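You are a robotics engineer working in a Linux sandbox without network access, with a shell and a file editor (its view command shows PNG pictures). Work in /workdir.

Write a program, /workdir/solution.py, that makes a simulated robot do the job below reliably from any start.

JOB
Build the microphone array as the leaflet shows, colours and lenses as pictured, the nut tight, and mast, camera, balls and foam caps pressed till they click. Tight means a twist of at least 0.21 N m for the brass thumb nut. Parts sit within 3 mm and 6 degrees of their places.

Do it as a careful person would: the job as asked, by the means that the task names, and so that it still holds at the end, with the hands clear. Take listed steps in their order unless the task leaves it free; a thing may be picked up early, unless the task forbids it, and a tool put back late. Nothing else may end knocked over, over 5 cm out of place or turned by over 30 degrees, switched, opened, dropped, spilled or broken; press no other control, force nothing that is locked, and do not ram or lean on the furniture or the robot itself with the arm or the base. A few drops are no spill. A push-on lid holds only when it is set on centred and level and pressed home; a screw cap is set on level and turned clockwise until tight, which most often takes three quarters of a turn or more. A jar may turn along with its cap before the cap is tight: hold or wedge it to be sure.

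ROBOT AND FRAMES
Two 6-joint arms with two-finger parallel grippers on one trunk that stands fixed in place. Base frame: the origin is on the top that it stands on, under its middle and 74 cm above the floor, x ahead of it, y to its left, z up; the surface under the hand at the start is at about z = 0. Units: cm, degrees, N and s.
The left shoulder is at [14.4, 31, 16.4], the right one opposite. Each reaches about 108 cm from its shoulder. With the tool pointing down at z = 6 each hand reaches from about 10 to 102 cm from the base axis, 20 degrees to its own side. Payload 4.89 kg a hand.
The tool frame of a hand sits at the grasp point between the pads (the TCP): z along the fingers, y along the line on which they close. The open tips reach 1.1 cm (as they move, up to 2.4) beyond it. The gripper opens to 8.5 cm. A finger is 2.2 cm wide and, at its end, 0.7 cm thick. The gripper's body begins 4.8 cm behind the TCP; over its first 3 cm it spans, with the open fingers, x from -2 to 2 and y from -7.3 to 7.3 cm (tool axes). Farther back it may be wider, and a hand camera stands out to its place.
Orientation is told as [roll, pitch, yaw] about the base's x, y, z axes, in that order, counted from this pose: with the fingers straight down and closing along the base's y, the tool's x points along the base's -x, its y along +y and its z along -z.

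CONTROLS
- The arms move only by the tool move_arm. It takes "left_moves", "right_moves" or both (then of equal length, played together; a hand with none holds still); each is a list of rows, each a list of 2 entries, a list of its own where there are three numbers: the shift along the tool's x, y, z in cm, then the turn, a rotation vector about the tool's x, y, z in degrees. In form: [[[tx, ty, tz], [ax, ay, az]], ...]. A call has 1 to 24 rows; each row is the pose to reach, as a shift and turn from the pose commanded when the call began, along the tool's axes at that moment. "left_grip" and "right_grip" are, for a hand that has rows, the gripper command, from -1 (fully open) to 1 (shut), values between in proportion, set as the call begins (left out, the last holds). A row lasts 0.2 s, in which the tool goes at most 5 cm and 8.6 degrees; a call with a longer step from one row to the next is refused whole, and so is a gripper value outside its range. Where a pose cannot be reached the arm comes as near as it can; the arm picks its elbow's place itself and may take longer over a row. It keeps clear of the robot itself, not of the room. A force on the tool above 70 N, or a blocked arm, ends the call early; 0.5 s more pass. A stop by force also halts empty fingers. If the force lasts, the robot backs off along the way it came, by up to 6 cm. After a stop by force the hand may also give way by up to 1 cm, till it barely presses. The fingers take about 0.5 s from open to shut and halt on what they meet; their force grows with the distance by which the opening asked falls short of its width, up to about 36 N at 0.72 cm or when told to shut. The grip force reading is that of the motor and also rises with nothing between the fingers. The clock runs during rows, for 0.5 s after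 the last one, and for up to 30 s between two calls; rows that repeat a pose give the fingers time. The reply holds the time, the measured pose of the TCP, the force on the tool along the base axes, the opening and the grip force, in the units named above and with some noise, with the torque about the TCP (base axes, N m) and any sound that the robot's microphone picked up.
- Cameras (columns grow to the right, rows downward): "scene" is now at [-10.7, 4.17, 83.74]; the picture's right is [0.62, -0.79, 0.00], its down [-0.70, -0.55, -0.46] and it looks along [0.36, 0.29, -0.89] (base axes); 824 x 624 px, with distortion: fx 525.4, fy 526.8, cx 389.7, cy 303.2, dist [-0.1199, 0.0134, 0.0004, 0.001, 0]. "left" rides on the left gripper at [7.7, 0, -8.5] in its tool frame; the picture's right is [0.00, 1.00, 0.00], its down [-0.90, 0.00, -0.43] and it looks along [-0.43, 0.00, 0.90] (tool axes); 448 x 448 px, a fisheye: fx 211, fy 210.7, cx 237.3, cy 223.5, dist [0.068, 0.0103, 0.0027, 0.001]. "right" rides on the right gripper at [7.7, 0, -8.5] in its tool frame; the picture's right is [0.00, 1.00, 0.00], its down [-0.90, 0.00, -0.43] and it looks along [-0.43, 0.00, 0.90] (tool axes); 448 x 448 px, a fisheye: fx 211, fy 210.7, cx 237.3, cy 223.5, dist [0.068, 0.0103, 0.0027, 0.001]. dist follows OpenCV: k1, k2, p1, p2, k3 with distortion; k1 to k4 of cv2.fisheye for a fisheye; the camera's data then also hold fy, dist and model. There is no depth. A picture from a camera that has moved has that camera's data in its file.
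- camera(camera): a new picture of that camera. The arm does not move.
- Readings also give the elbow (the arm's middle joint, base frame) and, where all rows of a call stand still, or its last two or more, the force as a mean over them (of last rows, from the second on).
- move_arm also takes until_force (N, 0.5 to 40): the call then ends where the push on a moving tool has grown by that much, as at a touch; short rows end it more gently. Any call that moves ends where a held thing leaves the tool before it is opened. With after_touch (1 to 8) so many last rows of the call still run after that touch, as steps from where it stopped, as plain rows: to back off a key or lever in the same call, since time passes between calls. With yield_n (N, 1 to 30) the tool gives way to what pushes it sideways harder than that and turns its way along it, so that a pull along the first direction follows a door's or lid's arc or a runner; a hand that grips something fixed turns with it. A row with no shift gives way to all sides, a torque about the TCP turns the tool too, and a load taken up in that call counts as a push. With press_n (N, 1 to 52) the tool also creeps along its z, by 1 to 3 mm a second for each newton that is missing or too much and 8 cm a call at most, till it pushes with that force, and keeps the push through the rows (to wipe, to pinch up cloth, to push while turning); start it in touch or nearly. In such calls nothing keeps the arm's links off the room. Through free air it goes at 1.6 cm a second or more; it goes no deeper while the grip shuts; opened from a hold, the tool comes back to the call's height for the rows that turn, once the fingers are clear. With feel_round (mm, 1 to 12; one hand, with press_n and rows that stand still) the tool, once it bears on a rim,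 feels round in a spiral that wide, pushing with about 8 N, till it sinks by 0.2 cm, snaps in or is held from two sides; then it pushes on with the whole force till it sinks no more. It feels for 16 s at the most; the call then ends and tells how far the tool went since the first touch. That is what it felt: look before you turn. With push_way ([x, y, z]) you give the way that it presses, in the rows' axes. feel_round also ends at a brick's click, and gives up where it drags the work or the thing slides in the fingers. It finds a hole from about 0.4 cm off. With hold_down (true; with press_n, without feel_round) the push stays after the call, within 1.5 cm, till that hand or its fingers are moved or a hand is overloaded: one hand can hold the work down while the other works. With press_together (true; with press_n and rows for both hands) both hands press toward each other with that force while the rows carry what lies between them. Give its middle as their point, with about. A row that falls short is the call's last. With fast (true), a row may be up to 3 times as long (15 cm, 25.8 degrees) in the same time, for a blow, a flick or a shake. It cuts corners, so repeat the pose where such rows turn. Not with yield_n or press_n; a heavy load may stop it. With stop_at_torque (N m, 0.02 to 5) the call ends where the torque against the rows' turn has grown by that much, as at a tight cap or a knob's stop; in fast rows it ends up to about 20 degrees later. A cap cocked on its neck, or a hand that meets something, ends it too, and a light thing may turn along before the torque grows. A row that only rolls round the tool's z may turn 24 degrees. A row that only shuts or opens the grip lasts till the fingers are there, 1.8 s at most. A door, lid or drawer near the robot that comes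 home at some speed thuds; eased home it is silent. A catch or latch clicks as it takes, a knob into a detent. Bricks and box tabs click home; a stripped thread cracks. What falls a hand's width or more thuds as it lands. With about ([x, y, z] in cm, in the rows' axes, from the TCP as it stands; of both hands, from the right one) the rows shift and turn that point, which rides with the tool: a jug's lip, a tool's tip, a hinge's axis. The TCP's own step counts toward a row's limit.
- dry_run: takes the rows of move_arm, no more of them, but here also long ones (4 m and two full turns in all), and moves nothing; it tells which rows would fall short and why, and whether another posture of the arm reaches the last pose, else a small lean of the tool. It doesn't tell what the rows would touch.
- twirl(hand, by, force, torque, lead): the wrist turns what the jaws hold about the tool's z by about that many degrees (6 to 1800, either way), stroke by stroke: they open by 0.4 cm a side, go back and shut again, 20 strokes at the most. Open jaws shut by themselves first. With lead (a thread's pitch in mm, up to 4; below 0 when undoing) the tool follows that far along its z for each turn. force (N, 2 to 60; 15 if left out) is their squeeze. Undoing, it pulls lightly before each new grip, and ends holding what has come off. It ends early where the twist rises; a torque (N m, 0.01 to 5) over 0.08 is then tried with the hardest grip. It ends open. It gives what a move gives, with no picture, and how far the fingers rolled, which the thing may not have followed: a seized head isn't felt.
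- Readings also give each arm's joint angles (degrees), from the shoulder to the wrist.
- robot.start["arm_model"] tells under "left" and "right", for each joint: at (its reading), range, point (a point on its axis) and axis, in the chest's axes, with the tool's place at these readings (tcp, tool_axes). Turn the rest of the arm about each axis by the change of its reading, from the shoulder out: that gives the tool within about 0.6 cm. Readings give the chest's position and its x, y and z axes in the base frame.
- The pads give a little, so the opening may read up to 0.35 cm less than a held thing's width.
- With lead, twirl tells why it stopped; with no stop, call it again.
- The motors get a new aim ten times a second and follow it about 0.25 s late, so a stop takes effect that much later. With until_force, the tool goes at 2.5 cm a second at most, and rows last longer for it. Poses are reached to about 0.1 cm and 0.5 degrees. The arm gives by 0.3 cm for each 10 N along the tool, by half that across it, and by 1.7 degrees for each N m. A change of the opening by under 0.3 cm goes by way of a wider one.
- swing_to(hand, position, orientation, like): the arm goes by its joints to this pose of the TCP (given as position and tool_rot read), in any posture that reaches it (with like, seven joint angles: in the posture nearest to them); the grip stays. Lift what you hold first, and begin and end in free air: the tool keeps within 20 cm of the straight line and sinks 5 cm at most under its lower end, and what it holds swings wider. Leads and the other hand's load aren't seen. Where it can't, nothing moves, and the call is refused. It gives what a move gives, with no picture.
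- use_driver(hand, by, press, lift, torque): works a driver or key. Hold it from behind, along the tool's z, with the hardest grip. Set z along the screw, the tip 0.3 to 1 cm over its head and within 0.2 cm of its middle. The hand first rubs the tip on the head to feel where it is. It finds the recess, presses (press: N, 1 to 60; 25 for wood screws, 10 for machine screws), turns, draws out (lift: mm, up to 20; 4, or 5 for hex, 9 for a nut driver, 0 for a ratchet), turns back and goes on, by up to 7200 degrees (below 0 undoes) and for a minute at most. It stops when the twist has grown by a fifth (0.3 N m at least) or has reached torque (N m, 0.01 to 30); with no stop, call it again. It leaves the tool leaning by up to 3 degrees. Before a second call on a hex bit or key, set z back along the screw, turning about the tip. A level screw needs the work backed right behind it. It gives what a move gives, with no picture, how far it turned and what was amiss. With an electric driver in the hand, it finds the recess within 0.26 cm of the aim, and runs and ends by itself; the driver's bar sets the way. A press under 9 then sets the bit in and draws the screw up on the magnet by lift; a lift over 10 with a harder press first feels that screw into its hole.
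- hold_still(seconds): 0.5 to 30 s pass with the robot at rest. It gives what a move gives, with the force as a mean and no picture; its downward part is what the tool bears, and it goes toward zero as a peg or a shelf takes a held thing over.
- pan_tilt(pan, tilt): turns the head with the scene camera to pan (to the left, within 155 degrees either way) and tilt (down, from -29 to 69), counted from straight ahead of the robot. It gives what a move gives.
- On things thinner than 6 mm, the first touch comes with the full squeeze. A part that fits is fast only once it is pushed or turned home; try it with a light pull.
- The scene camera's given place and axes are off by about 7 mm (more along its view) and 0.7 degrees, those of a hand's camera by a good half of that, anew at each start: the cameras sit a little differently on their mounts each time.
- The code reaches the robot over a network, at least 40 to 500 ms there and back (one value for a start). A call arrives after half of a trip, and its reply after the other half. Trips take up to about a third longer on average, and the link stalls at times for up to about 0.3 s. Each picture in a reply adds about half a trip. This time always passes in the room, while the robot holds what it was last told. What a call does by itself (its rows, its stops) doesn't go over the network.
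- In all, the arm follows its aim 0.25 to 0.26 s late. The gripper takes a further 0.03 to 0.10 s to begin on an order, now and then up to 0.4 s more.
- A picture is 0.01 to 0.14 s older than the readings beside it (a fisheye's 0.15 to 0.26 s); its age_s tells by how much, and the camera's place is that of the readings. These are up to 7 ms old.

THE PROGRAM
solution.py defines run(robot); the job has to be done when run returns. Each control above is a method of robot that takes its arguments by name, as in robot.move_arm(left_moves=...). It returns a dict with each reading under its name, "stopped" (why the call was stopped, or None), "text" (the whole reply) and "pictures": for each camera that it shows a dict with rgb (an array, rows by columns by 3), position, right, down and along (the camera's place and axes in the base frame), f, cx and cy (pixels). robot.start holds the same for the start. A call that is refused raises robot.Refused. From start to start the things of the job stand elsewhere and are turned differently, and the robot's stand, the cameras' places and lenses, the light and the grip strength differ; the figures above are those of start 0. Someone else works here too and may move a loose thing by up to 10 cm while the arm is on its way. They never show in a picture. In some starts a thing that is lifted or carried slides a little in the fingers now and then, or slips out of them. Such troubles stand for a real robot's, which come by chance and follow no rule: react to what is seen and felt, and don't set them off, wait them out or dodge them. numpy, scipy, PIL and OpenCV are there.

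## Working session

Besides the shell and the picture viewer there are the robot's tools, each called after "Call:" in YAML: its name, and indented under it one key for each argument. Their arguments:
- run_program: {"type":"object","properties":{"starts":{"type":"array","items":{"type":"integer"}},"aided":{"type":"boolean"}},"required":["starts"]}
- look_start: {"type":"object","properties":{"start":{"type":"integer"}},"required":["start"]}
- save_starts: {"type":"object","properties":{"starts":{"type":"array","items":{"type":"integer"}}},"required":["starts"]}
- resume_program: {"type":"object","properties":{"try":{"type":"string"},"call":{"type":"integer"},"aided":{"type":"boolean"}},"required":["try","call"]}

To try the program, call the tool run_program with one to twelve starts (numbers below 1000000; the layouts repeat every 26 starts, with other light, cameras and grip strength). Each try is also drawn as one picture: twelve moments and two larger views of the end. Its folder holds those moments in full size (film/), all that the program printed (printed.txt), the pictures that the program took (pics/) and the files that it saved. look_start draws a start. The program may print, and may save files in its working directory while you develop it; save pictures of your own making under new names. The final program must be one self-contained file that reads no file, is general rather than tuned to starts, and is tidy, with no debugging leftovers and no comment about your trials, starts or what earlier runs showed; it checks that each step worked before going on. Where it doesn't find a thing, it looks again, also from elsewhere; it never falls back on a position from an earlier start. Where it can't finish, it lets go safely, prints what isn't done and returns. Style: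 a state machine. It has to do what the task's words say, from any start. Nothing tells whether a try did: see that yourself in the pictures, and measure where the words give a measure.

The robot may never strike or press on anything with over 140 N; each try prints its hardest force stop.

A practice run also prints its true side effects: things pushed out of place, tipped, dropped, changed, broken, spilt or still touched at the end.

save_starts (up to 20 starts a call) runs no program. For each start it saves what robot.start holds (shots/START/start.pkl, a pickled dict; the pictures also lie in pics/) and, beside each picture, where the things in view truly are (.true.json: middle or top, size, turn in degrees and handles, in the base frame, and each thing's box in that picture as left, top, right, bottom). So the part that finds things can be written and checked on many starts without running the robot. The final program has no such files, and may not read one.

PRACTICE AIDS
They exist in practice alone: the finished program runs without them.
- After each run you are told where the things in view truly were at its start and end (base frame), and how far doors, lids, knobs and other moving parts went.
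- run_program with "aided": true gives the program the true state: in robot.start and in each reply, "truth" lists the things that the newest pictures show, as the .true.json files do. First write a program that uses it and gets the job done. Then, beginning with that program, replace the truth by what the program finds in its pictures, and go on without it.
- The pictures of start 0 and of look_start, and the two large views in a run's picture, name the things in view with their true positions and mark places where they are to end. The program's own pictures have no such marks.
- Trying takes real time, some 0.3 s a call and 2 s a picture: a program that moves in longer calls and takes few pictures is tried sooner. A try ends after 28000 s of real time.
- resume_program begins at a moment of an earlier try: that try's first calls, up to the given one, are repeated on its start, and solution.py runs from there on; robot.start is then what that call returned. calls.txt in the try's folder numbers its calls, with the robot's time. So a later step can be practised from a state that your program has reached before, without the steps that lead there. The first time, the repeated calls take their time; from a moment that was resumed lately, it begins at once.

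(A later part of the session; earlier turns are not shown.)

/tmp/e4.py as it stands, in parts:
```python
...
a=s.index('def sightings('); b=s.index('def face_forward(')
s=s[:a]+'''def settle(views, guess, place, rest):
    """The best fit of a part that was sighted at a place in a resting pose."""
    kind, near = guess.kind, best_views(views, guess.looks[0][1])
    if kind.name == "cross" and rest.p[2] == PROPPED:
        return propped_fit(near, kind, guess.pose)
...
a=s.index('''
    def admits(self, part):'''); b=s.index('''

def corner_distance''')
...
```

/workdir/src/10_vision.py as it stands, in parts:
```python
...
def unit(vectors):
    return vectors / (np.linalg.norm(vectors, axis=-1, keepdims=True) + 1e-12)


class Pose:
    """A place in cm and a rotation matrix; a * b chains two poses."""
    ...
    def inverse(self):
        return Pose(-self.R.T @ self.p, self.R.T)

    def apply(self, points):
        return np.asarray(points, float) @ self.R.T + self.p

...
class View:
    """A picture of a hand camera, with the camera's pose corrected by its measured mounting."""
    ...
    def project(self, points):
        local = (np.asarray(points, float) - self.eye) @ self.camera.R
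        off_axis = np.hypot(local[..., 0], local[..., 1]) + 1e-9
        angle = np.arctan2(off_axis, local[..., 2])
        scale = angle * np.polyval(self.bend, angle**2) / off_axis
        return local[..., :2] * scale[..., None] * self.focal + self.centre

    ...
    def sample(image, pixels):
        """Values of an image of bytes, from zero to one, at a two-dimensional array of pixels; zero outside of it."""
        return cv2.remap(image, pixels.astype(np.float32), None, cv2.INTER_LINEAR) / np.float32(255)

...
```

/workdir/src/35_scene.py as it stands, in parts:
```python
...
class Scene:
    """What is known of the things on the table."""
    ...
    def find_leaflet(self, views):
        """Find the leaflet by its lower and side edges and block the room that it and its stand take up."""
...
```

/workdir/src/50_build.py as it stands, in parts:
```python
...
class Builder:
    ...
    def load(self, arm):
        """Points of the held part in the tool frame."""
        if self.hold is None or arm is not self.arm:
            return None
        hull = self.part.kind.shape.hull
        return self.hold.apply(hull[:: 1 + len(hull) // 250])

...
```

Call:
run_program:
  starts: [156,157,158,159,160,161,162,163,164,165]
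  aided: false

```text
start 156: the program ran to its end; ended at 1462 s after 833 calls; force stops 0; side effects: none; picture: runs/041_start156/film.png
truly, at the start (base frame, cm): array base middle [24.4, 39.7, 3.4], turned -71.0 degrees; white cross middle [26.7, 60.1, 0.4], turned 0.0 degrees; rubber mount middle [24.9, 24.9, 0.9], turned -94.0 degrees; red pencil microphone middle [31.7, 15.1, 3.7], turned -94.0 degrees; rubber mount middle [14.1, 19.1, 0.9], turned -76.0 degrees; yellow pencil microphone middle [32.4, 25.5, 3.7], turned -94.0 degrees; rubber mount middle [25.5, 17.6, 0.9], turned -100.0 degrees; green pencil microphone middle [31.3, 9.9, 3.7], turned -94.0 degrees; rubber mount middle [24.4, 9.4, 0.9], turned -83.0 degrees; blue pencil microphone middle [32.0, 20.3, 3.7], turned -94.0 degrees; square mast middle [21.2, 75.5, 5.3], turned -101.0 degrees; brass thumb nut middle [16.1, 74.3, 0.8], turned -106.0 degrees; stereo camera middle [38.3, 70.4, 1.7], turned -81.0 degrees; round foam cap middle [8.8, 28.8, 1.9], turned -72.0 degrees; round foam cap middle [15.4, 24.5, 1.9], turned -73.0 degrees; round foam cap middle [6.6, 22.5, 1.9], turned -65.0 degrees
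truly, at the end (base frame, cm): array base middle [49.3, 0.0, 3.4], turned -90.0 degrees; white cross middle [49.3, 0.1, 10.1], turned -90.0 degrees; rubber mount middle [42.7, 6.7, 10.6], turned -113.0 degrees; red pencil microphone middle [42.8, 6.7, 11.8], turned -96.0 degrees; rubber mount middle [42.6, -6.5, 10.6], turned 71.0 degrees; yellow pencil microphone middle [42.6, -6.5, 11.8], turned 66.0 degrees; rubber mount middle [55.9, -6.5, 10.6], turned -119.0 degrees; green pencil microphone middle [55.9, -6.5, 11.8], turned -95.0 degrees; rubber mount middle [56.0, 6.7, 10.6], turned -67.0 degrees; blue pencil microphone middle [56.0, 6.7, 11.8], turned -125.0 degrees; square mast middle [49.3, 0.0, 6.5], turned 180.0 degrees; brass thumb nut middle [49.3, 0.0, 11.3], turned 114.0 degrees; stereo camera middle [43.8, 0.0, 3.4], turned -91.0 degrees; round foam cap middle [56.0, 6.7, 14.8], turned -117.0 degrees; round foam cap middle [42.6, -6.5, 14.8], turned -30.0 degrees; round foam cap middle [55.9, -6.5, 14.8], turned 81.0 degrees
take: the fingers did not get hold of the base
push_home: the ball stopped 0.06 cm over its seat
sight: things near the mount have moved
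sight: things near the mount have moved
push_home: the yellow microphone stopped 0.47 cm over its seat
approach: there is no way to take the cap

start 157: the program ran to its end; ended at 1211 s after 723 calls; force stops 0; side effects: none; picture: runs/041_start157/film.png
truly, at the start (base frame, cm): array base middle [22.7, 42.1, 3.4], turned -92.0 degrees; white cross middle [28.7, 59.7, 0.4], turned 0.0 degrees; rubber mount middle [26.4, 25.1, 0.9], turned -91.0 degrees; red pencil microphone middle [35.2, 20.9, 3.7], turned -91.0 degrees; rubber mount middle [25.1, 30.3, 0.9], turned -102.0 degrees; yellow pencil microphone middle [35.5, 31.3, 3.7], turned -91.0 degrees; rubber mount middle [28.9, 19.8, 0.9], turned -61.0 degrees; green pencil microphone middle [35.1, 15.7, 3.7], turned -91.0 degrees; rubber mount middle [25.2, 8.0, 0.9], turned -64.0 degrees; blue pencil microphone middle [35.3, 26.1, 3.7], turned -91.0 degrees; square mast middle [21.7, 76.0, 5.3], turned -70.0 degrees; brass thumb nut middle [28.2, 72.4, 0.8], turned -93.0 degrees; stereo camera middle [42.0, 64.6, 1.7], turned -121.0 degrees; round foam cap middle [14.5, 26.4, 1.9], turned -77.0 degrees; round foam cap middle [20.9, 23.9, 1.9], turned -78.0 degrees; round foam cap middle [26.6, 14.1, 1.9], turned -63.0 degrees
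truly, at the end (base frame, cm): array base middle [49.4, -2.9, 3.4], turned -90.0 degrees; white cross middle [49.4, -2.9, 10.1], turned -90.0 degrees; rubber mount middle [55.9, -9.4, 10.6], turned -106.0 degrees; red pencil microphone middle [42.7, 3.7, 11.8], turned -81.0 degrees; rubber mount middle [42.7, -9.5, 10.6], turned 17.0 degrees; rubber mount middle [55.9, 3.7, 10.6], turned -31.0 degrees; green pencil microphone middle [55.9, -9.4, 11.8], turned -91.0 degrees; rubber mount middle [42.7, 3.7, 10.6], turned -29.0 degrees; blue pencil microphone middle [55.9, 3.7, 11.8], turned -123.0 degrees; square mast middle [49.4, -2.9, 6.5], turned -180.0 degrees; brass thumb nut middle [49.4, -2.9, 11.3], turned 145.0 degrees; stereo camera middle [43.9, -2.9, 3.4], turned -90.0 degrees; round foam cap middle [55.9, 3.7, 14.8], turned -67.0 degrees; round foam cap middle [42.7, -9.5, 14.8], turned -33.0 degrees; round foam cap middle [55.9, -9.4, 14.8], turned -94.0 degrees; round foam cap middle [42.7, 3.7, 14.8], turned -112.0 degrees
sight: the ball is not where it was
carry: the right arm stopped short: stopped in row 1 (right hand): the held thing left the tool; the commanded pose is now the measured one

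start 158: the program ran to its end; ended at 1267 s after 689 calls; force stops 0; side effects: none; picture: runs/041_start158/film.png
truly, at the start (base frame, cm): array base middle [29.1, 40.2, 3.4], turned -85.0 degrees; white cross middle [23.5, 60.5, 0.4], turned 3.0 degrees; rubber mount middle [16.9, 36.6, 0.9], turned -75.0 degrees; red pencil microphone middle [32.3, 12.1, 3.7], turned -103.0 degrees; rubber mount middle [27.5, 28.6, 0.9], turned -100.0 degrees; yellow pencil microphone middle [34.7, 22.3, 3.7], turned -103.0 degrees; rubber mount middle [23.8, 13.7, 0.9], turned -82.0 degrees; green pencil microphone middle [31.1, 7.1, 3.7], turned -103.0 degrees; rubber mount middle [25.1, 8.0, 0.9], turned -92.0 degrees; blue pencil microphone middle [33.5, 17.2, 3.7], turned -103.0 degrees; square mast middle [15.3, 73.7, 5.3], turned -89.0 degrees; brass thumb nut middle [23.0, 75.5, 0.8], turned -128.0 degrees; stereo camera middle [36.9, 71.3, 1.7], turned -118.0 degrees; round foam cap middle [14.4, 30.4, 1.9], turned -72.0 degrees; round foam cap middle [17.1, 22.5, 1.9], turned -97.0 degrees; round foam cap middle [24.3, 18.8, 1.9], turned -91.0 degrees
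truly, at the end (base frame, cm): array base middle [46.0, -2.6, 3.4], turned -90.0 degrees; white cross middle [46.1, -2.7, 10.1], turned -90.0 degrees; rubber mount middle [52.7, 3.9, 10.6], turned -166.0 degrees; red pencil microphone middle [39.5, 3.9, 11.8], turned -88.0 degrees; rubber mount middle [39.5, 3.9, 10.6], turned -87.0 degrees; yellow pencil microphone middle [39.4, -9.3, 11.8], turned 92.0 degrees; rubber mount middle [39.4, -9.3, 10.6], turned 66.0 degrees; green pencil microphone middle [52.6, -9.4, 11.8], turned -104.0 degrees; rubber mount middle [52.6, -9.4, 10.6], turned -121.0 degrees; blue pencil microphone middle [52.8, 3.9, 11.8], turned -134.0 degrees; square mast middle [46.0, -2.6, 6.5], turned 180.0 degrees; brass thumb nut middle [46.0, -2.6, 11.3], turned 92.0 degrees; stereo camera middle [40.5, -2.6, 3.4], turned -90.0 degrees; round foam cap middle [52.8, 3.9, 14.8], turned -118.0 degrees; round foam cap middle [39.4, -9.3, 14.8], turned -53.0 degrees; round foam cap middle [52.6, -9.4, 14.8], turned 74.0 degrees
sight: the base is not where it was

start 159: the program ran to its end; ended at 1385 s after 775 calls; force stops 0; side effects: none; picture: runs/041_start159/film.png
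truly, at the start (base frame, cm): array base middle [22.7, 41.5, 3.4], turned -99.0 degrees; white cross middle [28.5, 60.4, 0.4], turned 4.0 degrees; rubber mount middle [13.7, 26.5, 0.9], turned -110.0 degrees; red pencil microphone middle [31.3, 12.4, 3.7], turned -94.0 degrees; rubber mount middle [34.7, 31.0, 0.9], turned -62.0 degrees; yellow pencil microphone middle [32.0, 22.8, 3.7], turned -94.0 degrees; rubber mount middle [13.0, 17.0, 0.9], turned -84.0 degrees; green pencil microphone middle [31.0, 7.2, 3.7], turned -94.0 degrees; rubber mount middle [37.9, 5.8, 0.9], turned -79.0 degrees; blue pencil microphone middle [31.7, 17.6, 3.7], turned -94.0 degrees; square mast middle [12.1, 76.4, 5.3], turned -115.0 degrees; brass thumb nut middle [17.1, 74.0, 0.8], turned -87.0 degrees; stereo camera middle [43.0, 67.0, 1.7], turned -82.0 degrees; round foam cap middle [19.3, 29.1, 1.9], turned -57.0 degrees; round foam cap middle [19.3, 22.0, 1.9], turned -96.0 degrees; round foam cap middle [20.4, 13.5, 1.9], turned -56.0 degrees
truly, at the end (base frame, cm): array base middle [51.7, -2.5, 3.4], turned -90.0 degrees; white cross middle [51.7, -2.5, 10.1], turned -90.0 degrees; rubber mount middle [58.3, -9.0, 10.6], turned -4.0 degrees; red pencil microphone middle [45.1, 4.1, 11.8], turned -95.0 degrees; rubber mount middle [45.1, 4.1, 10.6], turned -53.0 degrees; yellow pencil microphone middle [45.2, -9.1, 11.8], turned 87.0 degrees; rubber mount middle [45.2, -9.1, 10.6], turned -90.0 degrees; green pencil microphone middle [58.2, -9.0, 11.8], turned -95.0 degrees; rubber mount middle [58.3, 4.1, 10.6], turned -34.0 degrees; blue pencil microphone middle [58.2, 4.1, 11.8], turned -122.0 degrees; square mast middle [51.7, -2.5, 6.5], turned 90.0 degrees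; brass thumb nut middle [51.7, -2.5, 11.3], turned 137.0 degrees; stereo camera middle [46.2, -2.5, 3.4], turned -90.0 degrees; round foam cap middle [58.2, 4.1, 14.8], turned -102.0 degrees; round foam cap middle [45.2, -9.1, 14.8], turned -51.0 degrees; round foam cap middle [45.1, 4.1, 14.8], turned -56.0 degrees
carry: the right arm stopped short: stopped in row 14 (right hand): the held thing left the tool; the commanded pose is now the measured one

start 160: the program ran to its end; ended at 1183 s after 661 calls; force stops 0; side effects: none; picture: runs/041_start160/film.png
truly, at the start (base frame, cm): array base middle [23.4, 37.9, 3.4], turned -89.0 degrees; white cross middle [23.6, 61.1, 0.4], turned -4.0 degrees; rubber mount middle [24.7, 24.8, 0.9], turned -88.0 degrees; red pencil microphone middle [31.3, 15.7, 3.7], turned -87.0 degrees; rubber mount middle [25.5, 20.3, 0.9], turned -90.0 degrees; yellow pencil microphone middle [30.7, 26.1, 3.7], turned -87.0 degrees; rubber mount middle [24.7, 15.6, 0.9], turned -94.0 degrees; green pencil microphone middle [31.6, 10.5, 3.7], turned -87.0 degrees; rubber mount middle [23.6, 5.9, 0.9], turned -90.0 degrees; blue pencil microphone middle [31.0, 20.9, 3.7], turned -87.0 degrees; square mast middle [10.5, 61.9, 5.3], turned -120.0 degrees; brass thumb nut middle [16.7, 75.9, 0.8], turned -118.0 degrees; stereo camera middle [40.9, 64.7, 1.7], turned -95.0 degrees; round foam cap middle [9.8, 27.8, 1.9], turned -116.0 degrees; round foam cap middle [18.6, 24.7, 1.9], turned -109.0 degrees; round foam cap middle [12.5, 20.9, 1.9], turned -69.0 degrees
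truly, at the end (base frame, cm): array base middle [47.3, -3.6, 3.4], turned -90.0 degrees; white cross middle [47.3, -3.6, 10.1], turned -90.0 degrees; rubber mount middle [53.8, -10.3, 10.6], turned -90.0 degrees; red pencil microphone middle [40.7, 3.1, 11.8], turned -88.0 degrees; rubber mount middle [53.9, 3.0, 10.6], turned -46.0 degrees; yellow pencil microphone middle [40.6, -10.2, 11.8], turned 94.0 degrees; rubber mount middle [40.6, -10.2, 10.6], turned 118.0 degrees; green pencil microphone middle [53.9, -10.3, 11.8], turned -87.0 degrees; rubber mount middle [40.7, 3.0, 10.6], turned -61.0 degrees; blue pencil microphone middle [53.9, 3.0, 11.8], turned -117.0 degrees; square mast middle [47.3, -3.6, 6.5], turned 89.0 degrees; brass thumb nut middle [47.3, -3.6, 11.3], turned 86.0 degrees; stereo camera middle [41.8, -3.6, 3.4], turned -90.0 degrees; round foam cap middle [40.7, 3.1, 14.8], turned -133.0 degrees; round foam cap middle [53.9, 3.0, 14.8], turned -140.0 degrees; round foam cap middle [53.9, -10.3, 14.8], turned 80.0 degrees

start 161: the program ran to its end; ended at 1177 s after 714 calls; force stops 0; side effects: none; picture: runs/041_start161/film.png
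truly, at the start (base frame, cm): array base middle [28.0, 37.8, 3.4], turned -93.0 degrees; white cross middle [22.4, 58.9, 0.4], turned 3.0 degrees; rubber mount middle [13.7, 28.9, 0.9], turned -79.0 degrees; red pencil microphone middle [33.6, 14.7, 3.7], turned -90.0 degrees; rubber mount middle [26.5, 24.7, 0.9], turned -82.0 degrees; yellow pencil microphone middle [33.6, 25.1, 3.7], turned -90.0 degrees; rubber mount middle [25.3, 15.2, 0.9], turned -74.0 degrees; green pencil microphone middle [33.5, 9.5, 3.7], turned -90.0 degrees; rubber mount middle [25.0, 6.6, 0.9], turned -95.0 degrees; blue pencil microphone middle [33.6, 19.9, 3.7], turned -90.0 degrees; square mast middle [7.9, 65.9, 5.3], turned -105.0 degrees; brass thumb nut middle [27.8, 73.2, 0.8], turned -72.0 degrees; stereo camera middle [40.0, 67.5, 1.7], turned -76.0 degrees; round foam cap middle [20.5, 26.3, 1.9], turned -100.0 degrees; round foam cap middle [8.9, 21.2, 1.9], turned -76.0 degrees; round foam cap middle [14.4, 16.2, 1.9], turned -87.0 degrees
truly, at the end (base frame, cm): array base middle [48.2, -2.0, 3.4], turned -90.0 degrees; white cross middle [48.3, -2.1, 10.1], turned -89.0 degrees; rubber mount middle [41.6, 4.5, 10.6], turned -81.0 degrees; red pencil microphone middle [41.6, 4.5, 11.8], turned -90.0 degrees; rubber mount middle [54.8, 4.6, 10.6], turned -31.0 degrees; yellow pencil microphone middle [41.7, -8.8, 11.8], turned 90.0 degrees; rubber mount middle [54.9, -8.6, 10.6], turned 46.0 degrees; green pencil microphone middle [55.0, -8.7, 11.8], turned -99.0 degrees; rubber mount middle [41.7, -8.7, 10.6], turned -83.0 degrees; blue pencil microphone middle [54.8, 4.6, 11.8], turned -130.0 degrees; square mast middle [48.2, -2.0, 6.5], turned 91.0 degrees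; brass thumb nut middle [48.2, -2.0, 11.3], turned 167.0 degrees; stereo camera middle [42.7, -2.1, 3.4], turned -90.0 degrees; round foam cap middle [41.7, -8.8, 14.8], turned -56.0 degrees; round foam cap middle [41.6, 4.5, 14.8], turned -91.0 degrees; round foam cap middle [54.8, 4.6, 14.8], turned -116.0 degrees
push_home: the mast stopped 2.09 cm over its seat

start 162: the program ran to its end; ended at 1232 s after 698 calls; force stops 0; side effects: none; picture: runs/041_start162/film.png
truly, at the start (base frame, cm): array base middle [27.8, 40.5, 3.4], turned -90.0 degrees; white cross middle [23.5, 61.5, 0.4], turned 4.0 degrees; rubber mount middle [16.5, 31.9, 0.9], turned -70.0 degrees; red pencil microphone middle [32.7, 16.5, 3.7], turned -90.0 degrees; rubber mount middle [25.2, 28.6, 0.9], turned -94.0 degrees; yellow pencil microphone middle [32.7, 26.9, 3.7], turned -90.0 degrees; rubber mount middle [24.7, 22.0, 0.9], turned -106.0 degrees; green pencil microphone middle [32.7, 11.3, 3.7], turned -90.0 degrees; rubber mount middle [14.0, 14.4, 0.9], turned -95.0 degrees; blue pencil microphone middle [32.7, 21.7, 3.7], turned -90.0 degrees; square mast middle [11.1, 64.2, 5.3], turned -68.0 degrees; brass thumb nut middle [18.5, 75.0, 0.8], turned -113.0 degrees; stereo camera middle [44.6, 73.6, 1.7], turned -95.0 degrees; round foam cap middle [10.0, 30.7, 1.9], turned -84.0 degrees; round foam cap middle [16.0, 20.4, 1.9], turned -73.0 degrees; round foam cap middle [10.6, 25.4, 1.9], turned -62.0 degrees
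truly, at the end (base frame, cm): array base middle [47.7, -6.0, 3.4], turned -89.0 degrees; white cross middle [47.7, -6.0, 10.1], turned -90.0 degrees; rubber mount middle [41.1, -12.6, 10.6], turned 9.0 degrees; red pencil microphone middle [40.9, 0.5, 11.8], turned -90.0 degrees; rubber mount middle [54.3, -12.5, 10.6], turned -77.0 degrees; yellow pencil microphone middle [41.1, -12.7, 11.8], turned 90.0 degrees; rubber mount middle [54.2, 0.6, 10.6], turned -46.0 degrees; green pencil microphone middle [54.3, -12.5, 11.8], turned -89.0 degrees; rubber mount middle [41.0, 0.6, 10.6], turned -60.0 degrees; blue pencil microphone middle [54.2, 0.6, 11.8], turned -121.0 degrees; square mast middle [47.7, -6.0, 6.5], turned 180.0 degrees; brass thumb nut middle [47.7, -6.0, 11.3], turned 91.0 degrees; stereo camera middle [42.2, -6.0, 3.4], turned -90.0 degrees; round foam cap middle [54.2, 0.6, 14.8], turned -129.0 degrees; round foam cap middle [41.1, -12.7, 14.8], turned -42.0 degrees; round foam cap middle [40.9, 0.5, 14.8], turned -78.0 degrees
sight: things near the mount have moved
sight: things near the mount have moved
approach: there is no way to take the cap

start 163: the program ran to its end; ended at 1211 s after 732 calls; force stops 0; side effects: none; picture: runs/041_start163/film.png
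truly, at the start (base frame, cm): array base middle [24.4, 39.4, 3.4], turned -99.0 degrees; white cross middle [21.9, 58.9, 0.4], turned 0.0 degrees; rubber mount middle [26.3, 25.3, 0.9], turned -90.0 degrees; red pencil microphone middle [31.9, 12.3, 3.7], turned -93.0 degrees; rubber mount middle [24.7, 20.2, 0.9], turned -88.0 degrees; yellow pencil microphone middle [32.4, 22.6, 3.7], turned -93.0 degrees; rubber mount middle [25.5, 14.9, 0.9], turned -93.0 degrees; green pencil microphone middle [31.7, 7.1, 3.7], turned -93.0 degrees; rubber mount middle [12.7, 12.4, 0.9], turned -70.0 degrees; blue pencil microphone middle [32.2, 17.4, 3.7], turned -93.0 degrees; square mast middle [12.9, 74.5, 5.3], turned -84.0 degrees; brass thumb nut middle [22.8, 73.6, 0.8], turned -107.0 degrees; stereo camera middle [38.1, 71.6, 1.7], turned -128.0 degrees; round foam cap middle [19.6, 26.4, 1.9], turned -67.0 degrees; round foam cap middle [19.7, 19.8, 1.9], turned -72.0 degrees; round foam cap middle [17.7, 14.8, 1.9], turned -94.0 degrees
truly, at the end (base frame, cm): array base middle [46.8, -5.1, 3.4], turned -90.0 degrees; white cross middle [46.8, -5.1, 10.1], turned -90.0 degrees; rubber mount middle [40.1, -11.6, 10.6], turned -91.0 degrees; red pencil microphone middle [40.3, 1.5, 11.8], turned -94.0 degrees; rubber mount middle [53.4, -11.7, 10.6], turned 30.0 degrees; yellow pencil microphone middle [40.1, -11.6, 11.8], turned 86.0 degrees; rubber mount middle [53.4, 1.5, 10.6], turned -91.0 degrees; green pencil microphone middle [53.3, -11.7, 11.8], turned -94.0 degrees; rubber mount middle [40.3, 1.6, 10.6], turned -120.0 degrees; blue pencil microphone middle [53.3, 1.5, 11.8], turned -124.0 degrees; square mast middle [46.8, -5.1, 6.5], turned 180.0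 degrees; brass thumb nut middle [46.8, -5.1, 11.3], turned 114.0 degrees; stereo camera middle [41.3, -5.1, 3.4], turned -90.0 degrees; round foam cap middle [40.3, 1.5, 14.8], turned -69.0 degrees; round foam cap middle [40.1, -11.6, 14.8], turned 107.0 degrees; round foam cap middle [53.3, -11.7, 14.8], turned -138.0 degrees
carry: the right arm stopped short: stopped in row 9 (right hand): the held thing left the tool; the commanded pose is now the measured one

start 164: the program ran to its end; ended at 1142 s after 671 calls; force stops 0; side effects: none; picture: runs/041_start164/film.png
truly, at the start (base frame, cm): array base middle [24.1, 39.3, 3.4], turned -78.0 degrees; white cross middle [21.0, 59.6, 0.4], turned 9.0 degrees; rubber mount middle [26.7, 26.4, 0.9], turned -90.0 degrees; red pencil microphone middle [35.4, 14.4, 3.7], turned -123.0 degrees; rubber mount middle [24.9, 19.6, 0.9], turned -95.0 degrees; yellow pencil microphone middle [41.0, 23.1, 3.7], turned -123.0 degrees; rubber mount middle [13.7, 17.0, 0.9], turned -124.0 degrees; green pencil microphone middle [32.6, 10.0, 3.7], turned -123.0 degrees; rubber mount middle [26.1, 6.2, 0.9], turned -93.0 degrees; blue pencil microphone middle [38.2, 18.8, 3.7], turned -123.0 degrees; square mast middle [18.3, 72.7, 5.3], turned -116.0 degrees; brass thumb nut middle [23.8, 78.1, 0.8], turned -84.0 degrees; stereo camera middle [36.0, 78.8, 1.7], turned -65.0 degrees; round foam cap middle [8.8, 31.2, 1.9], turned -123.0 degrees; round foam cap middle [7.8, 22.6, 1.9], turned -124.0 degrees; round foam cap middle [19.0, 21.8, 1.9], turned -89.0 degrees
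truly, at the end (base frame, cm): array base middle [45.5, -2.0, 3.4], turned -90.0 degrees; white cross middle [45.5, -2.0, 10.1], turned -90.0 degrees; rubber mount middle [38.8, 4.6, 10.6], turned -74.0 degrees; red pencil microphone middle [38.8, 4.6, 11.8], turned -93.0 degrees; rubber mount middle [38.8, -8.6, 10.6], turned -89.0 degrees; yellow pencil microphone middle [38.8, -8.6, 11.8], turned 89.0 degrees; rubber mount middle [52.0, -8.6, 10.6], turned -1.0 degrees; green pencil microphone middle [52.0, -8.7, 11.8], turned -138.0 degrees; rubber mount middle [52.1, 4.6, 10.6], turned -45.0 degrees; blue pencil microphone middle [52.0, 4.7, 11.8], turned -135.0 degrees; square mast middle [45.5, -2.0, 6.5], turned 90.0 degrees; brass thumb nut middle [45.5, -2.0, 11.3], turned -48.0 degrees; stereo camera middle [40.0, -2.0, 3.4], turned -89.0 degrees; round foam cap middle [52.0, 4.7, 14.8], turned -169.0 degrees; round foam cap middle [38.8, 4.6, 14.8], turned -123.0 degrees; round foam cap middle [38.8, -8.6, 14.8], turned -42.0 degrees

start 165: the program ran to its end; ended at 1251 s after 676 calls; force stops 0; side effects: none; picture: runs/041_start165/film.png
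truly, at the start (base frame, cm): array base middle [25.9, 41.4, 3.4], turned -82.0 degrees; white cross middle [27.6, 60.1, 0.4], turned 0.0 degrees; rubber mount middle [13.6, 27.4, 0.9], turned -59.0 degrees; red pencil microphone middle [36.1, 17.2, 3.7], turned -81.0 degrees; rubber mount middle [26.4, 20.4, 0.9], turned -95.0 degrees; yellow pencil microphone middle [34.5, 27.5, 3.7], turned -81.0 degrees; rubber mount middle [25.5, 15.7, 0.9], turned -96.0 degrees; green pencil microphone middle [36.9, 12.1, 3.7], turned -81.0 degrees; rubber mount middle [28.3, 6.8, 0.9], turned -88.0 degrees; blue pencil microphone middle [35.3, 22.4, 3.7], turned -81.0 degrees; square mast middle [10.5, 60.0, 5.3], turned -121.0 degrees; brass thumb nut middle [22.9, 77.7, 0.8], turned -113.0 degrees; stereo camera middle [29.2, 75.7, 1.7], turned -88.0 degrees; round foam cap middle [22.9, 28.2, 1.9], turned -104.0 degrees; round foam cap middle [17.2, 21.4, 1.9], turned -116.0 degrees; round foam cap middle [5.9, 22.1, 1.9], turned -119.0 degrees
truly, at the end (base frame, cm): array base middle [46.6, -3.9, 3.4], turned -90.0 degrees; white cross middle [46.6, -3.9, 10.1], turned -90.0 degrees; rubber mount middle [40.1, 2.7, 10.6], turned -61.0 degrees; red pencil microphone middle [40.2, 2.7, 11.8], turned -97.0 degrees; rubber mount middle [53.3, 2.7, 10.6], turned -55.0 degrees; yellow pencil microphone middle [40.1, -10.5, 11.8], turned -22.0 degrees; rubber mount middle [53.2, -10.6, 10.6], turned -61.0 degrees; green pencil microphone middle [53.2, -10.7, 11.8], turned -96.0 degrees; rubber mount middle [40.0, -10.4, 10.6], turned 45.0 degrees; blue pencil microphone middle [53.3, 2.7, 11.8], turned -9.0 degrees; square mast middle [46.6, -3.9, 6.5], turned 89.0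 degrees; brass thumb nut middle [46.6, -3.9, 11.3], turned 116.0 degrees; stereo camera middle [41.1, -3.8, 3.4], turned -90.0 degrees; round foam cap middle [40.1, -10.5, 14.8], turned -60.0 degrees; round foam cap middle [53.3, 2.7, 14.8], turned -147.0 degrees; round foam cap middle [40.2, 2.7, 14.8], turned -74.0 degrees
```

View /workdir/runs/041_start156/film.png

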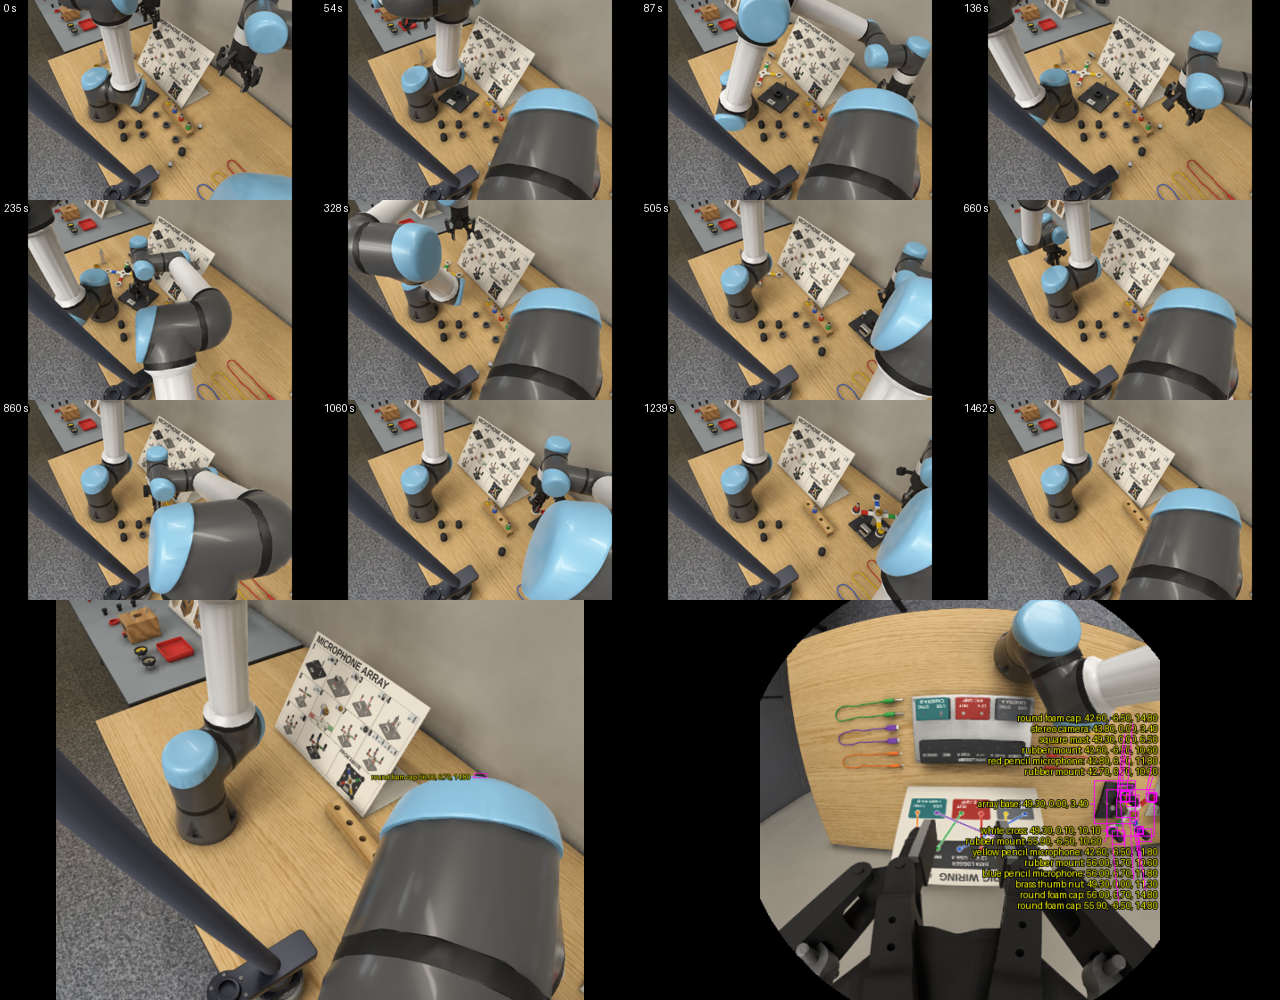

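```bash
cd /workdir && cp solution.py solution_041.py && ls runs/041_start156 runs/041_start156/film && grep -n "twirl" runs/041_start156/calls.txt | cut -c1-400; tail -5 runs/041_start156/calls.txt | cut -c1-300; ls runs/041_start156/pics | tail -4; ls shots | tr '\n' ' '
```

```text
runs/041_start156:
calls.txt
film
film.png
pics
printed.txt
solution.py

runs/041_start156/film:
00_0s.png
01_54s.png
02_87s.png
03_136s.png
04_235s.png
05_328s.png
06_505s.png
07_660s.png
08_860s.png
09_1060s.png
10_1239s.png
11_1462s.png
424:424 719.4 s twirl
426:426 768.7 s twirl
427:427 816.7 s twirl
428:428 836.9 s twirl
829 1456.0 s hold_still
830 1456.1 s camera
831 1456.5 s dry_run
832 1457.6 s move_arm
833 1462.3 s move_arm
885_right.json
885_right.png
893_right.json
893_right.png
0 1 10 11 12 13 14 15 16 17 18 19 2 20 21 22 23 24 25 3 4 5 6 7 8 9 
```

```bash
cd /workdir && cat dev/tidy.py; cat runs/041_start156/pics/893_right.json | head -c 900
```

```text
from dev.use import *
import os
from PIL import Image
CAM=Pose([7.7,0,-8.5],Rotation.from_matrix(np.stack([[0,1,0],[-0.9,0,-0.434],[-0.434,0,0.9]],1)).as_matrix())
class TV:
    def __init__(s,run):
        s.d=glob.glob(f'/workdir/runs/{run}')[0]+'/pics/'
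        s.f={int(os.path.basename(f).split('_')[0]):f for f in sorted(glob.glob(s.d+'*.png')) if not os.path.basename(f).startswith('000')}
        s.n=sorted(s.f); s.side={n:s.f[n].split('_')[-1][:-4] for n in s.n}; s.m={'left':np.zeros(6),'right':np.zeros(6)}
        k=next(i for i in range(4,30) if s.side[s.n[i]]=='right'); s.k=k
        c=s.d+'../mount.pkl'
        if os.path.exists(c): s.m=pickle.load(open(c,'rb'))
        else:
            s.m={'left':calibrate([s(n) for n in s.n[k-4:k]],np.zeros(6))[0],'right':calibrate([s(n) for n in s.n[k:k+4]],np.zeros(6))[0]}; pickle.dump(s.m,open(c,'wb'))
    def __call__(s,n,opening=8.5):
        p=json.load(open(s.f[n][:-4]+'.json')); p['rgb']=np.array(Image.open(s.f[n]).convert('RGB'))
        told=Pose(p['position'],Rotation.from_matrix(np.stack([p['right'],p['down'],p['along']],1)).as_matrix())
        v=View(p,s.m[s.side[n]],told*CAM.inverse(),opening); v.n=n; v.picture=p; return v
    def scene(s):
        sc=Scene([column(p,r,h) for p in ((6,42),(6,-42)) for r,h in ((7.5,3),(6.3,22.5))]+HEAD_PILLAR)
        high=[v for v in (s(n) for n in s.n[4:s.k+12]) if v.eye[2]>28]
        sc.find_leaflet(high); sc.review(high); sc.chart_table(high); return sc
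    def sheet(s,ns,n=4,size=330,g=0.75):
        ims=[]
        for i in ns:
            im=cv2.resize((255*(np.array(Image.open(s.f[i]).convert('RGB'))/255)**g).astype(np.uint8),(size,size)); cv2.putText(im,f'{i} {s(i).tool.p.round(1)}',(4,14),0,0.45,(255,255,0),1); ims.append(im)
        while len(ims)%n: ims.append(0*ims[0])
        Image.fromarray(np.vstack([np.hstack(ims[i:i+n]) for i in range(0,len(ims),n)])).save('/workdir/m.png')
def crops(L,n=6,size=220,r=70,g=0.75,ahead=3.0):
    ims=[]; T={}
    for run,ns in L:
        t=T.setdefault(run,TV(run))
        for i in ns:
            v=t(i); c=v.project(v.tool.apply([0,0,ahead])); k=size/2/r
            im=cv2.warpAffine(v.picture['rgb'],np.array([[k,0,size/2-k*c[0]],[0,k,size/2-k*c[1]]]),(size,size),flags=cv2.INTER_CUBIC)
            im=(255*(im/255)**g).astype(np.uint8); cv2.putText(im,f'{run[9:]}/{i} z{v.tool.p[2]:.1f}',(4,14),0,0.45,(255,255,0),1); ims.append(im)
    mont(ims,n)
{"position": [47.95, 2.2, 27.97], "right": [-0.4855, 0.8742, 0.0043], "down": [0.7083, 0.3904, 0.5882], "along": [0.5125, 0.2887, -0.8088], "f": 211.0, "cx": 237.3, "cy": 223.5, "fy": 210.7, "dist": [0.068, 0.0103, 0.0027, 0.001], "model": "fisheye", "age_s": 0.223}
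```

```bash
cd /workdir && cat > dev/endsheet.py <<'E'
import sys,glob,os,json,cv2,numpy as np
from PIL import Image
from dev.tidy import *
run=sys.argv[1]; bases=dict((int(a.split(':')[0]),[float(x) for x in a.split(':')[1].split(',')]) for a in sys.argv[2:])
def view(f):
    p=json.load(open(f[:-4]+'.json')); p['rgb']=np.array(Image.open(f).convert('RGB'))
    told=Pose(p['position'],Rotation.from_matrix(np.stack([p['right'],p['down'],p['along']],1)).as_matrix())
    v=View(p,np.zeros(6),told*CAM.inverse(),4.0); v.raw=p['rgb']; return v
def crop(v,c,r,label,size=300):
    c=v.project(np.array(c)); k=size/2/r
    im=cv2.warpAffine(v.raw,np.array([[k,0,size/2-k*c[0]],[0,k,size/2-k*c[1]]]),(size,size),flags=cv2.INTER_CUBIC)
    im=(255*(im/255)**0.75).astype(np.uint8); cv2.putText(im,label,(4,14),0,0.5,(255,255,0),1); return im
ims=[]
for s,b in bases.items():
    fs=sorted(glob.glob(f'/workdir/runs/{run}_start{s}/pics/*.png'),key=lambda f:int(os.path.basename(f).split('_')[0]))
    vs=[view(f) for f in fs if not os.path.basename(f).startswith('000')][24:]
    over=[v for v in vs if np.linalg.norm(v.tool.p[:2]-b)<1.5 and 10<v.tool.p[2]<13.2]
    ims.append(crop(over[0],[*b,3],150,f'{s} after mast'))
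    ims.append(crop(vs[-1],[*b,10],150,f'{s} end'))
while len(ims)%4: ims.append(0*ims[0])
Image.fromarray(np.vstack([np.hstack(ims[i:i+4]) for i in range(0,len(ims),4)])).save('/workdir/m.png')
E
OMP_NUM_THREADS=1 python3 -m dev.endsheet 041 156:49.3,0 157:49.4,-2.9 158:46,-2.6 159:51.7,-2.5 160:47.3,-3.6 161:48.2,-2 162:47.7,-6 163:46.8,-5.1 164:45.5,-2 165:46.6,-3.9
```

```text
Traceback (most recent call last):
  File "/workdir/dev/endsheet.py", line 18, in <module>
    ims.append(crop(over[0],[*b,3],150,f'{s} after mast'))
                    ~~~~^^^
IndexError: list index out of range
```

View /workdir/m.png

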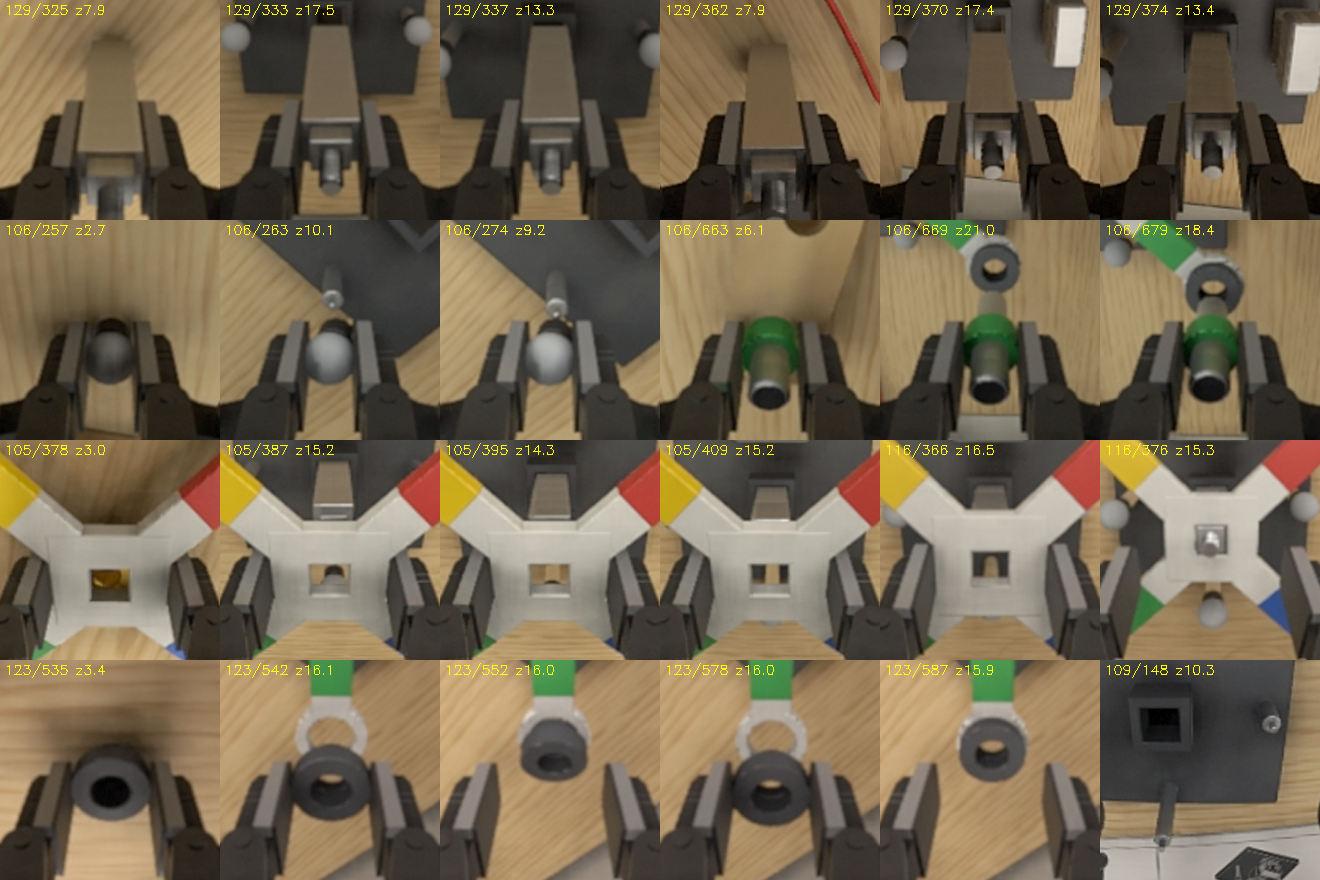

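```bash
cd /workdir && sed -i "s/ and 10<v.tool.p\[2\]<13.2\]/ and 10<v.tool.p[2]<19]/; s/crop(over\[0\],\[\*b,3\],150,f'{s} after mast')/crop(over[-1],[*b,5],130,f'{s} after nut')/" dev/endsheet.py && rm m.png && OMP_NUM_THREADS=1 python3 -m dev.endsheet 041 156:49.3,0 157:49.4,-2.9 158:46,-2.6 159:51.7,-2.5 160:47.3,-3.6 161:48.2,-2 162:47.7,-6 163:46.8,-5.1 164:45.5,-2 165:46.6,-3.9; ls -la m.png
```

```text
-rw-r--r-- 1 agent agent 2319498 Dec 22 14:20 m.png
```

View /workdir/m.png

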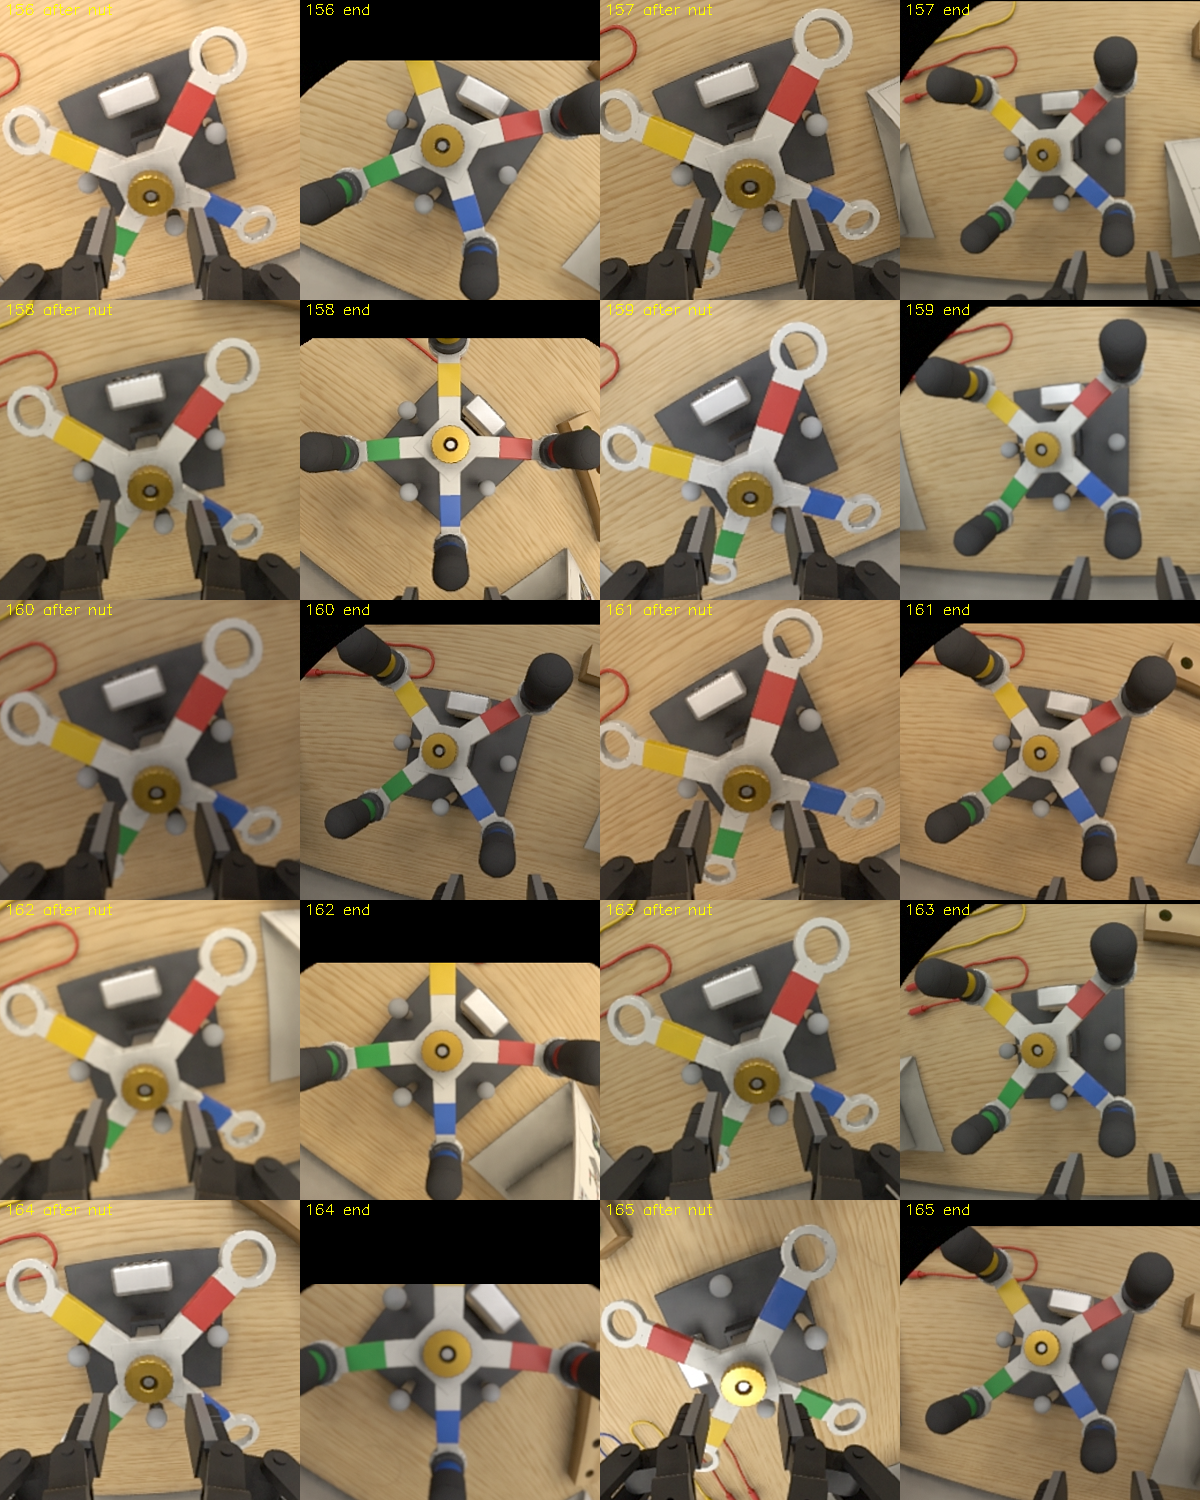

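```bash
cd /workdir && grep -h twir runs/040_*/log.txt | grep "torque asked" | sed 's/.*\] w /w /' | cut -c1-260 | head -10; cat > dev/leaf.py <<'E'
from dev.tidy import *
import sys
def view(f):
    p=json.load(open(f[:-4]+'.json')); p['rgb']=np.array(Image.open(f).convert('RGB'))
    told=Pose(p['position'],Rotation.from_matrix(np.stack([p['right'],p['down'],p['along']],1)).as_matrix())
    v=View(p,np.zeros(6),told*CAM.inverse(),8.5); v.raw=p['rgb']; return v
ims=[]
for d in sorted(glob.glob('/workdir/runs/041_*')+glob.glob('/workdir/runs/040_*')+glob.glob('/workdir/runs/039_*')):
    fs=sorted(glob.glob(d+'/pics/*.png'),key=lambda f:int(os.path.basename(f).split('_')[0]))
    vs=[view(f) for f in [f for f in fs if not os.path.basename(f).startswith('000')][:26]]
    if len(vs)<10: continue
    sc=Scene([]); 
    if not sc.find_leaflet(vs[:4]): print('no',d); continue
    P=sc.leaflet[0].pose*Pose([-3.2,0,-15])
    y,z=np.meshgrid(np.linspace(21,-21,250),np.linspace(29,0,175))
    pts=P.apply(np.stack([0*y,y,z],-1)); c=P.apply([0,-15,5])
    v=max(vs,key=lambda v:(v.sample(v.clear,v.project(pts[110::8,180::8])).mean()**4)*(-(unit(v.eye-c)@P.R[:,0]))/np.linalg.norm(v.eye-c))
    im=(255*v.sample(v.raw,v.project(pts))).astype(np.uint8); cv2.putText(im,d.split('start')[1],(4,14),0,0.5,(255,0,0),2); ims.append(im)
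while len(ims)%5: ims.append(0*ims[0])
Image.fromarray(np.vstack([np.hstack(ims[i:i+5]) for i in range(0,len(ims),5)])).save('/workdir/m.png')
E
rm m.png; OMP_NUM_THREADS=1 python3 -m dev.leaf
```

```text
w 4.43 0.1 M [-0.01, -0.01, -0.04] ['fingers rolled: 1.0', 'strokes: 2', 'stopped: the twist at the wrist rose to the torque asked for']
w 4.45 0.0 M [0.04, 0.02, 0.06] ['fingers rolled: 134.0', 'strokes: 3', 'stopped: the twist at the wrist rose to the torque asked for']
w 4.42 0.1 M [0.06, -0.01, 0.02] ['fingers rolled: 11.0', 'strokes: 2', 'stopped: the twist at the wrist rose to the torque asked for']
w 4.43 0.1 M [-0.02, -0.03, -0.01] ['fingers rolled: 11.0', 'strokes: 2', 'stopped: the twist at the wrist rose to the torque asked for']
w 4.42 0.1 M [-0.01, 0.0, -0.01] ['fingers rolled: 11.0', 'strokes: 2', 'stopped: the twist at the wrist rose to the torque asked for']
w 4.45 0.0 M [0.0, -0.01, 0.04] ['fingers rolled: 21.0', 'strokes: 2', 'stopped: the twist at the wrist rose to the torque asked for']
w 4.43 0.1 M [-0.01, -0.01, -0.04] ['fingers rolled: 11.0', 'strokes: 2', 'stopped: the twist at the wrist rose to the torque asked for']
w 4.46 0.1 M [0.04, -0.01, 0.01] ['fingers rolled: 11.0', 'strokes: 2', 'stopped: the twist at the wrist rose to the torque asked for']
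w 4.41 0.0 M [0.01, -0.01, -0.07] ['fingers rolled: 11.0', 'strokes: 2', 'stopped: the twist at the wrist rose to the torque asked for']
w 4.44 0.2 M [0.02, 0.03, 0.02] ['fingers rolled: 10.0', 'strokes: 2', 'stopped: the twist at the wrist rose to the torque asked for']
```

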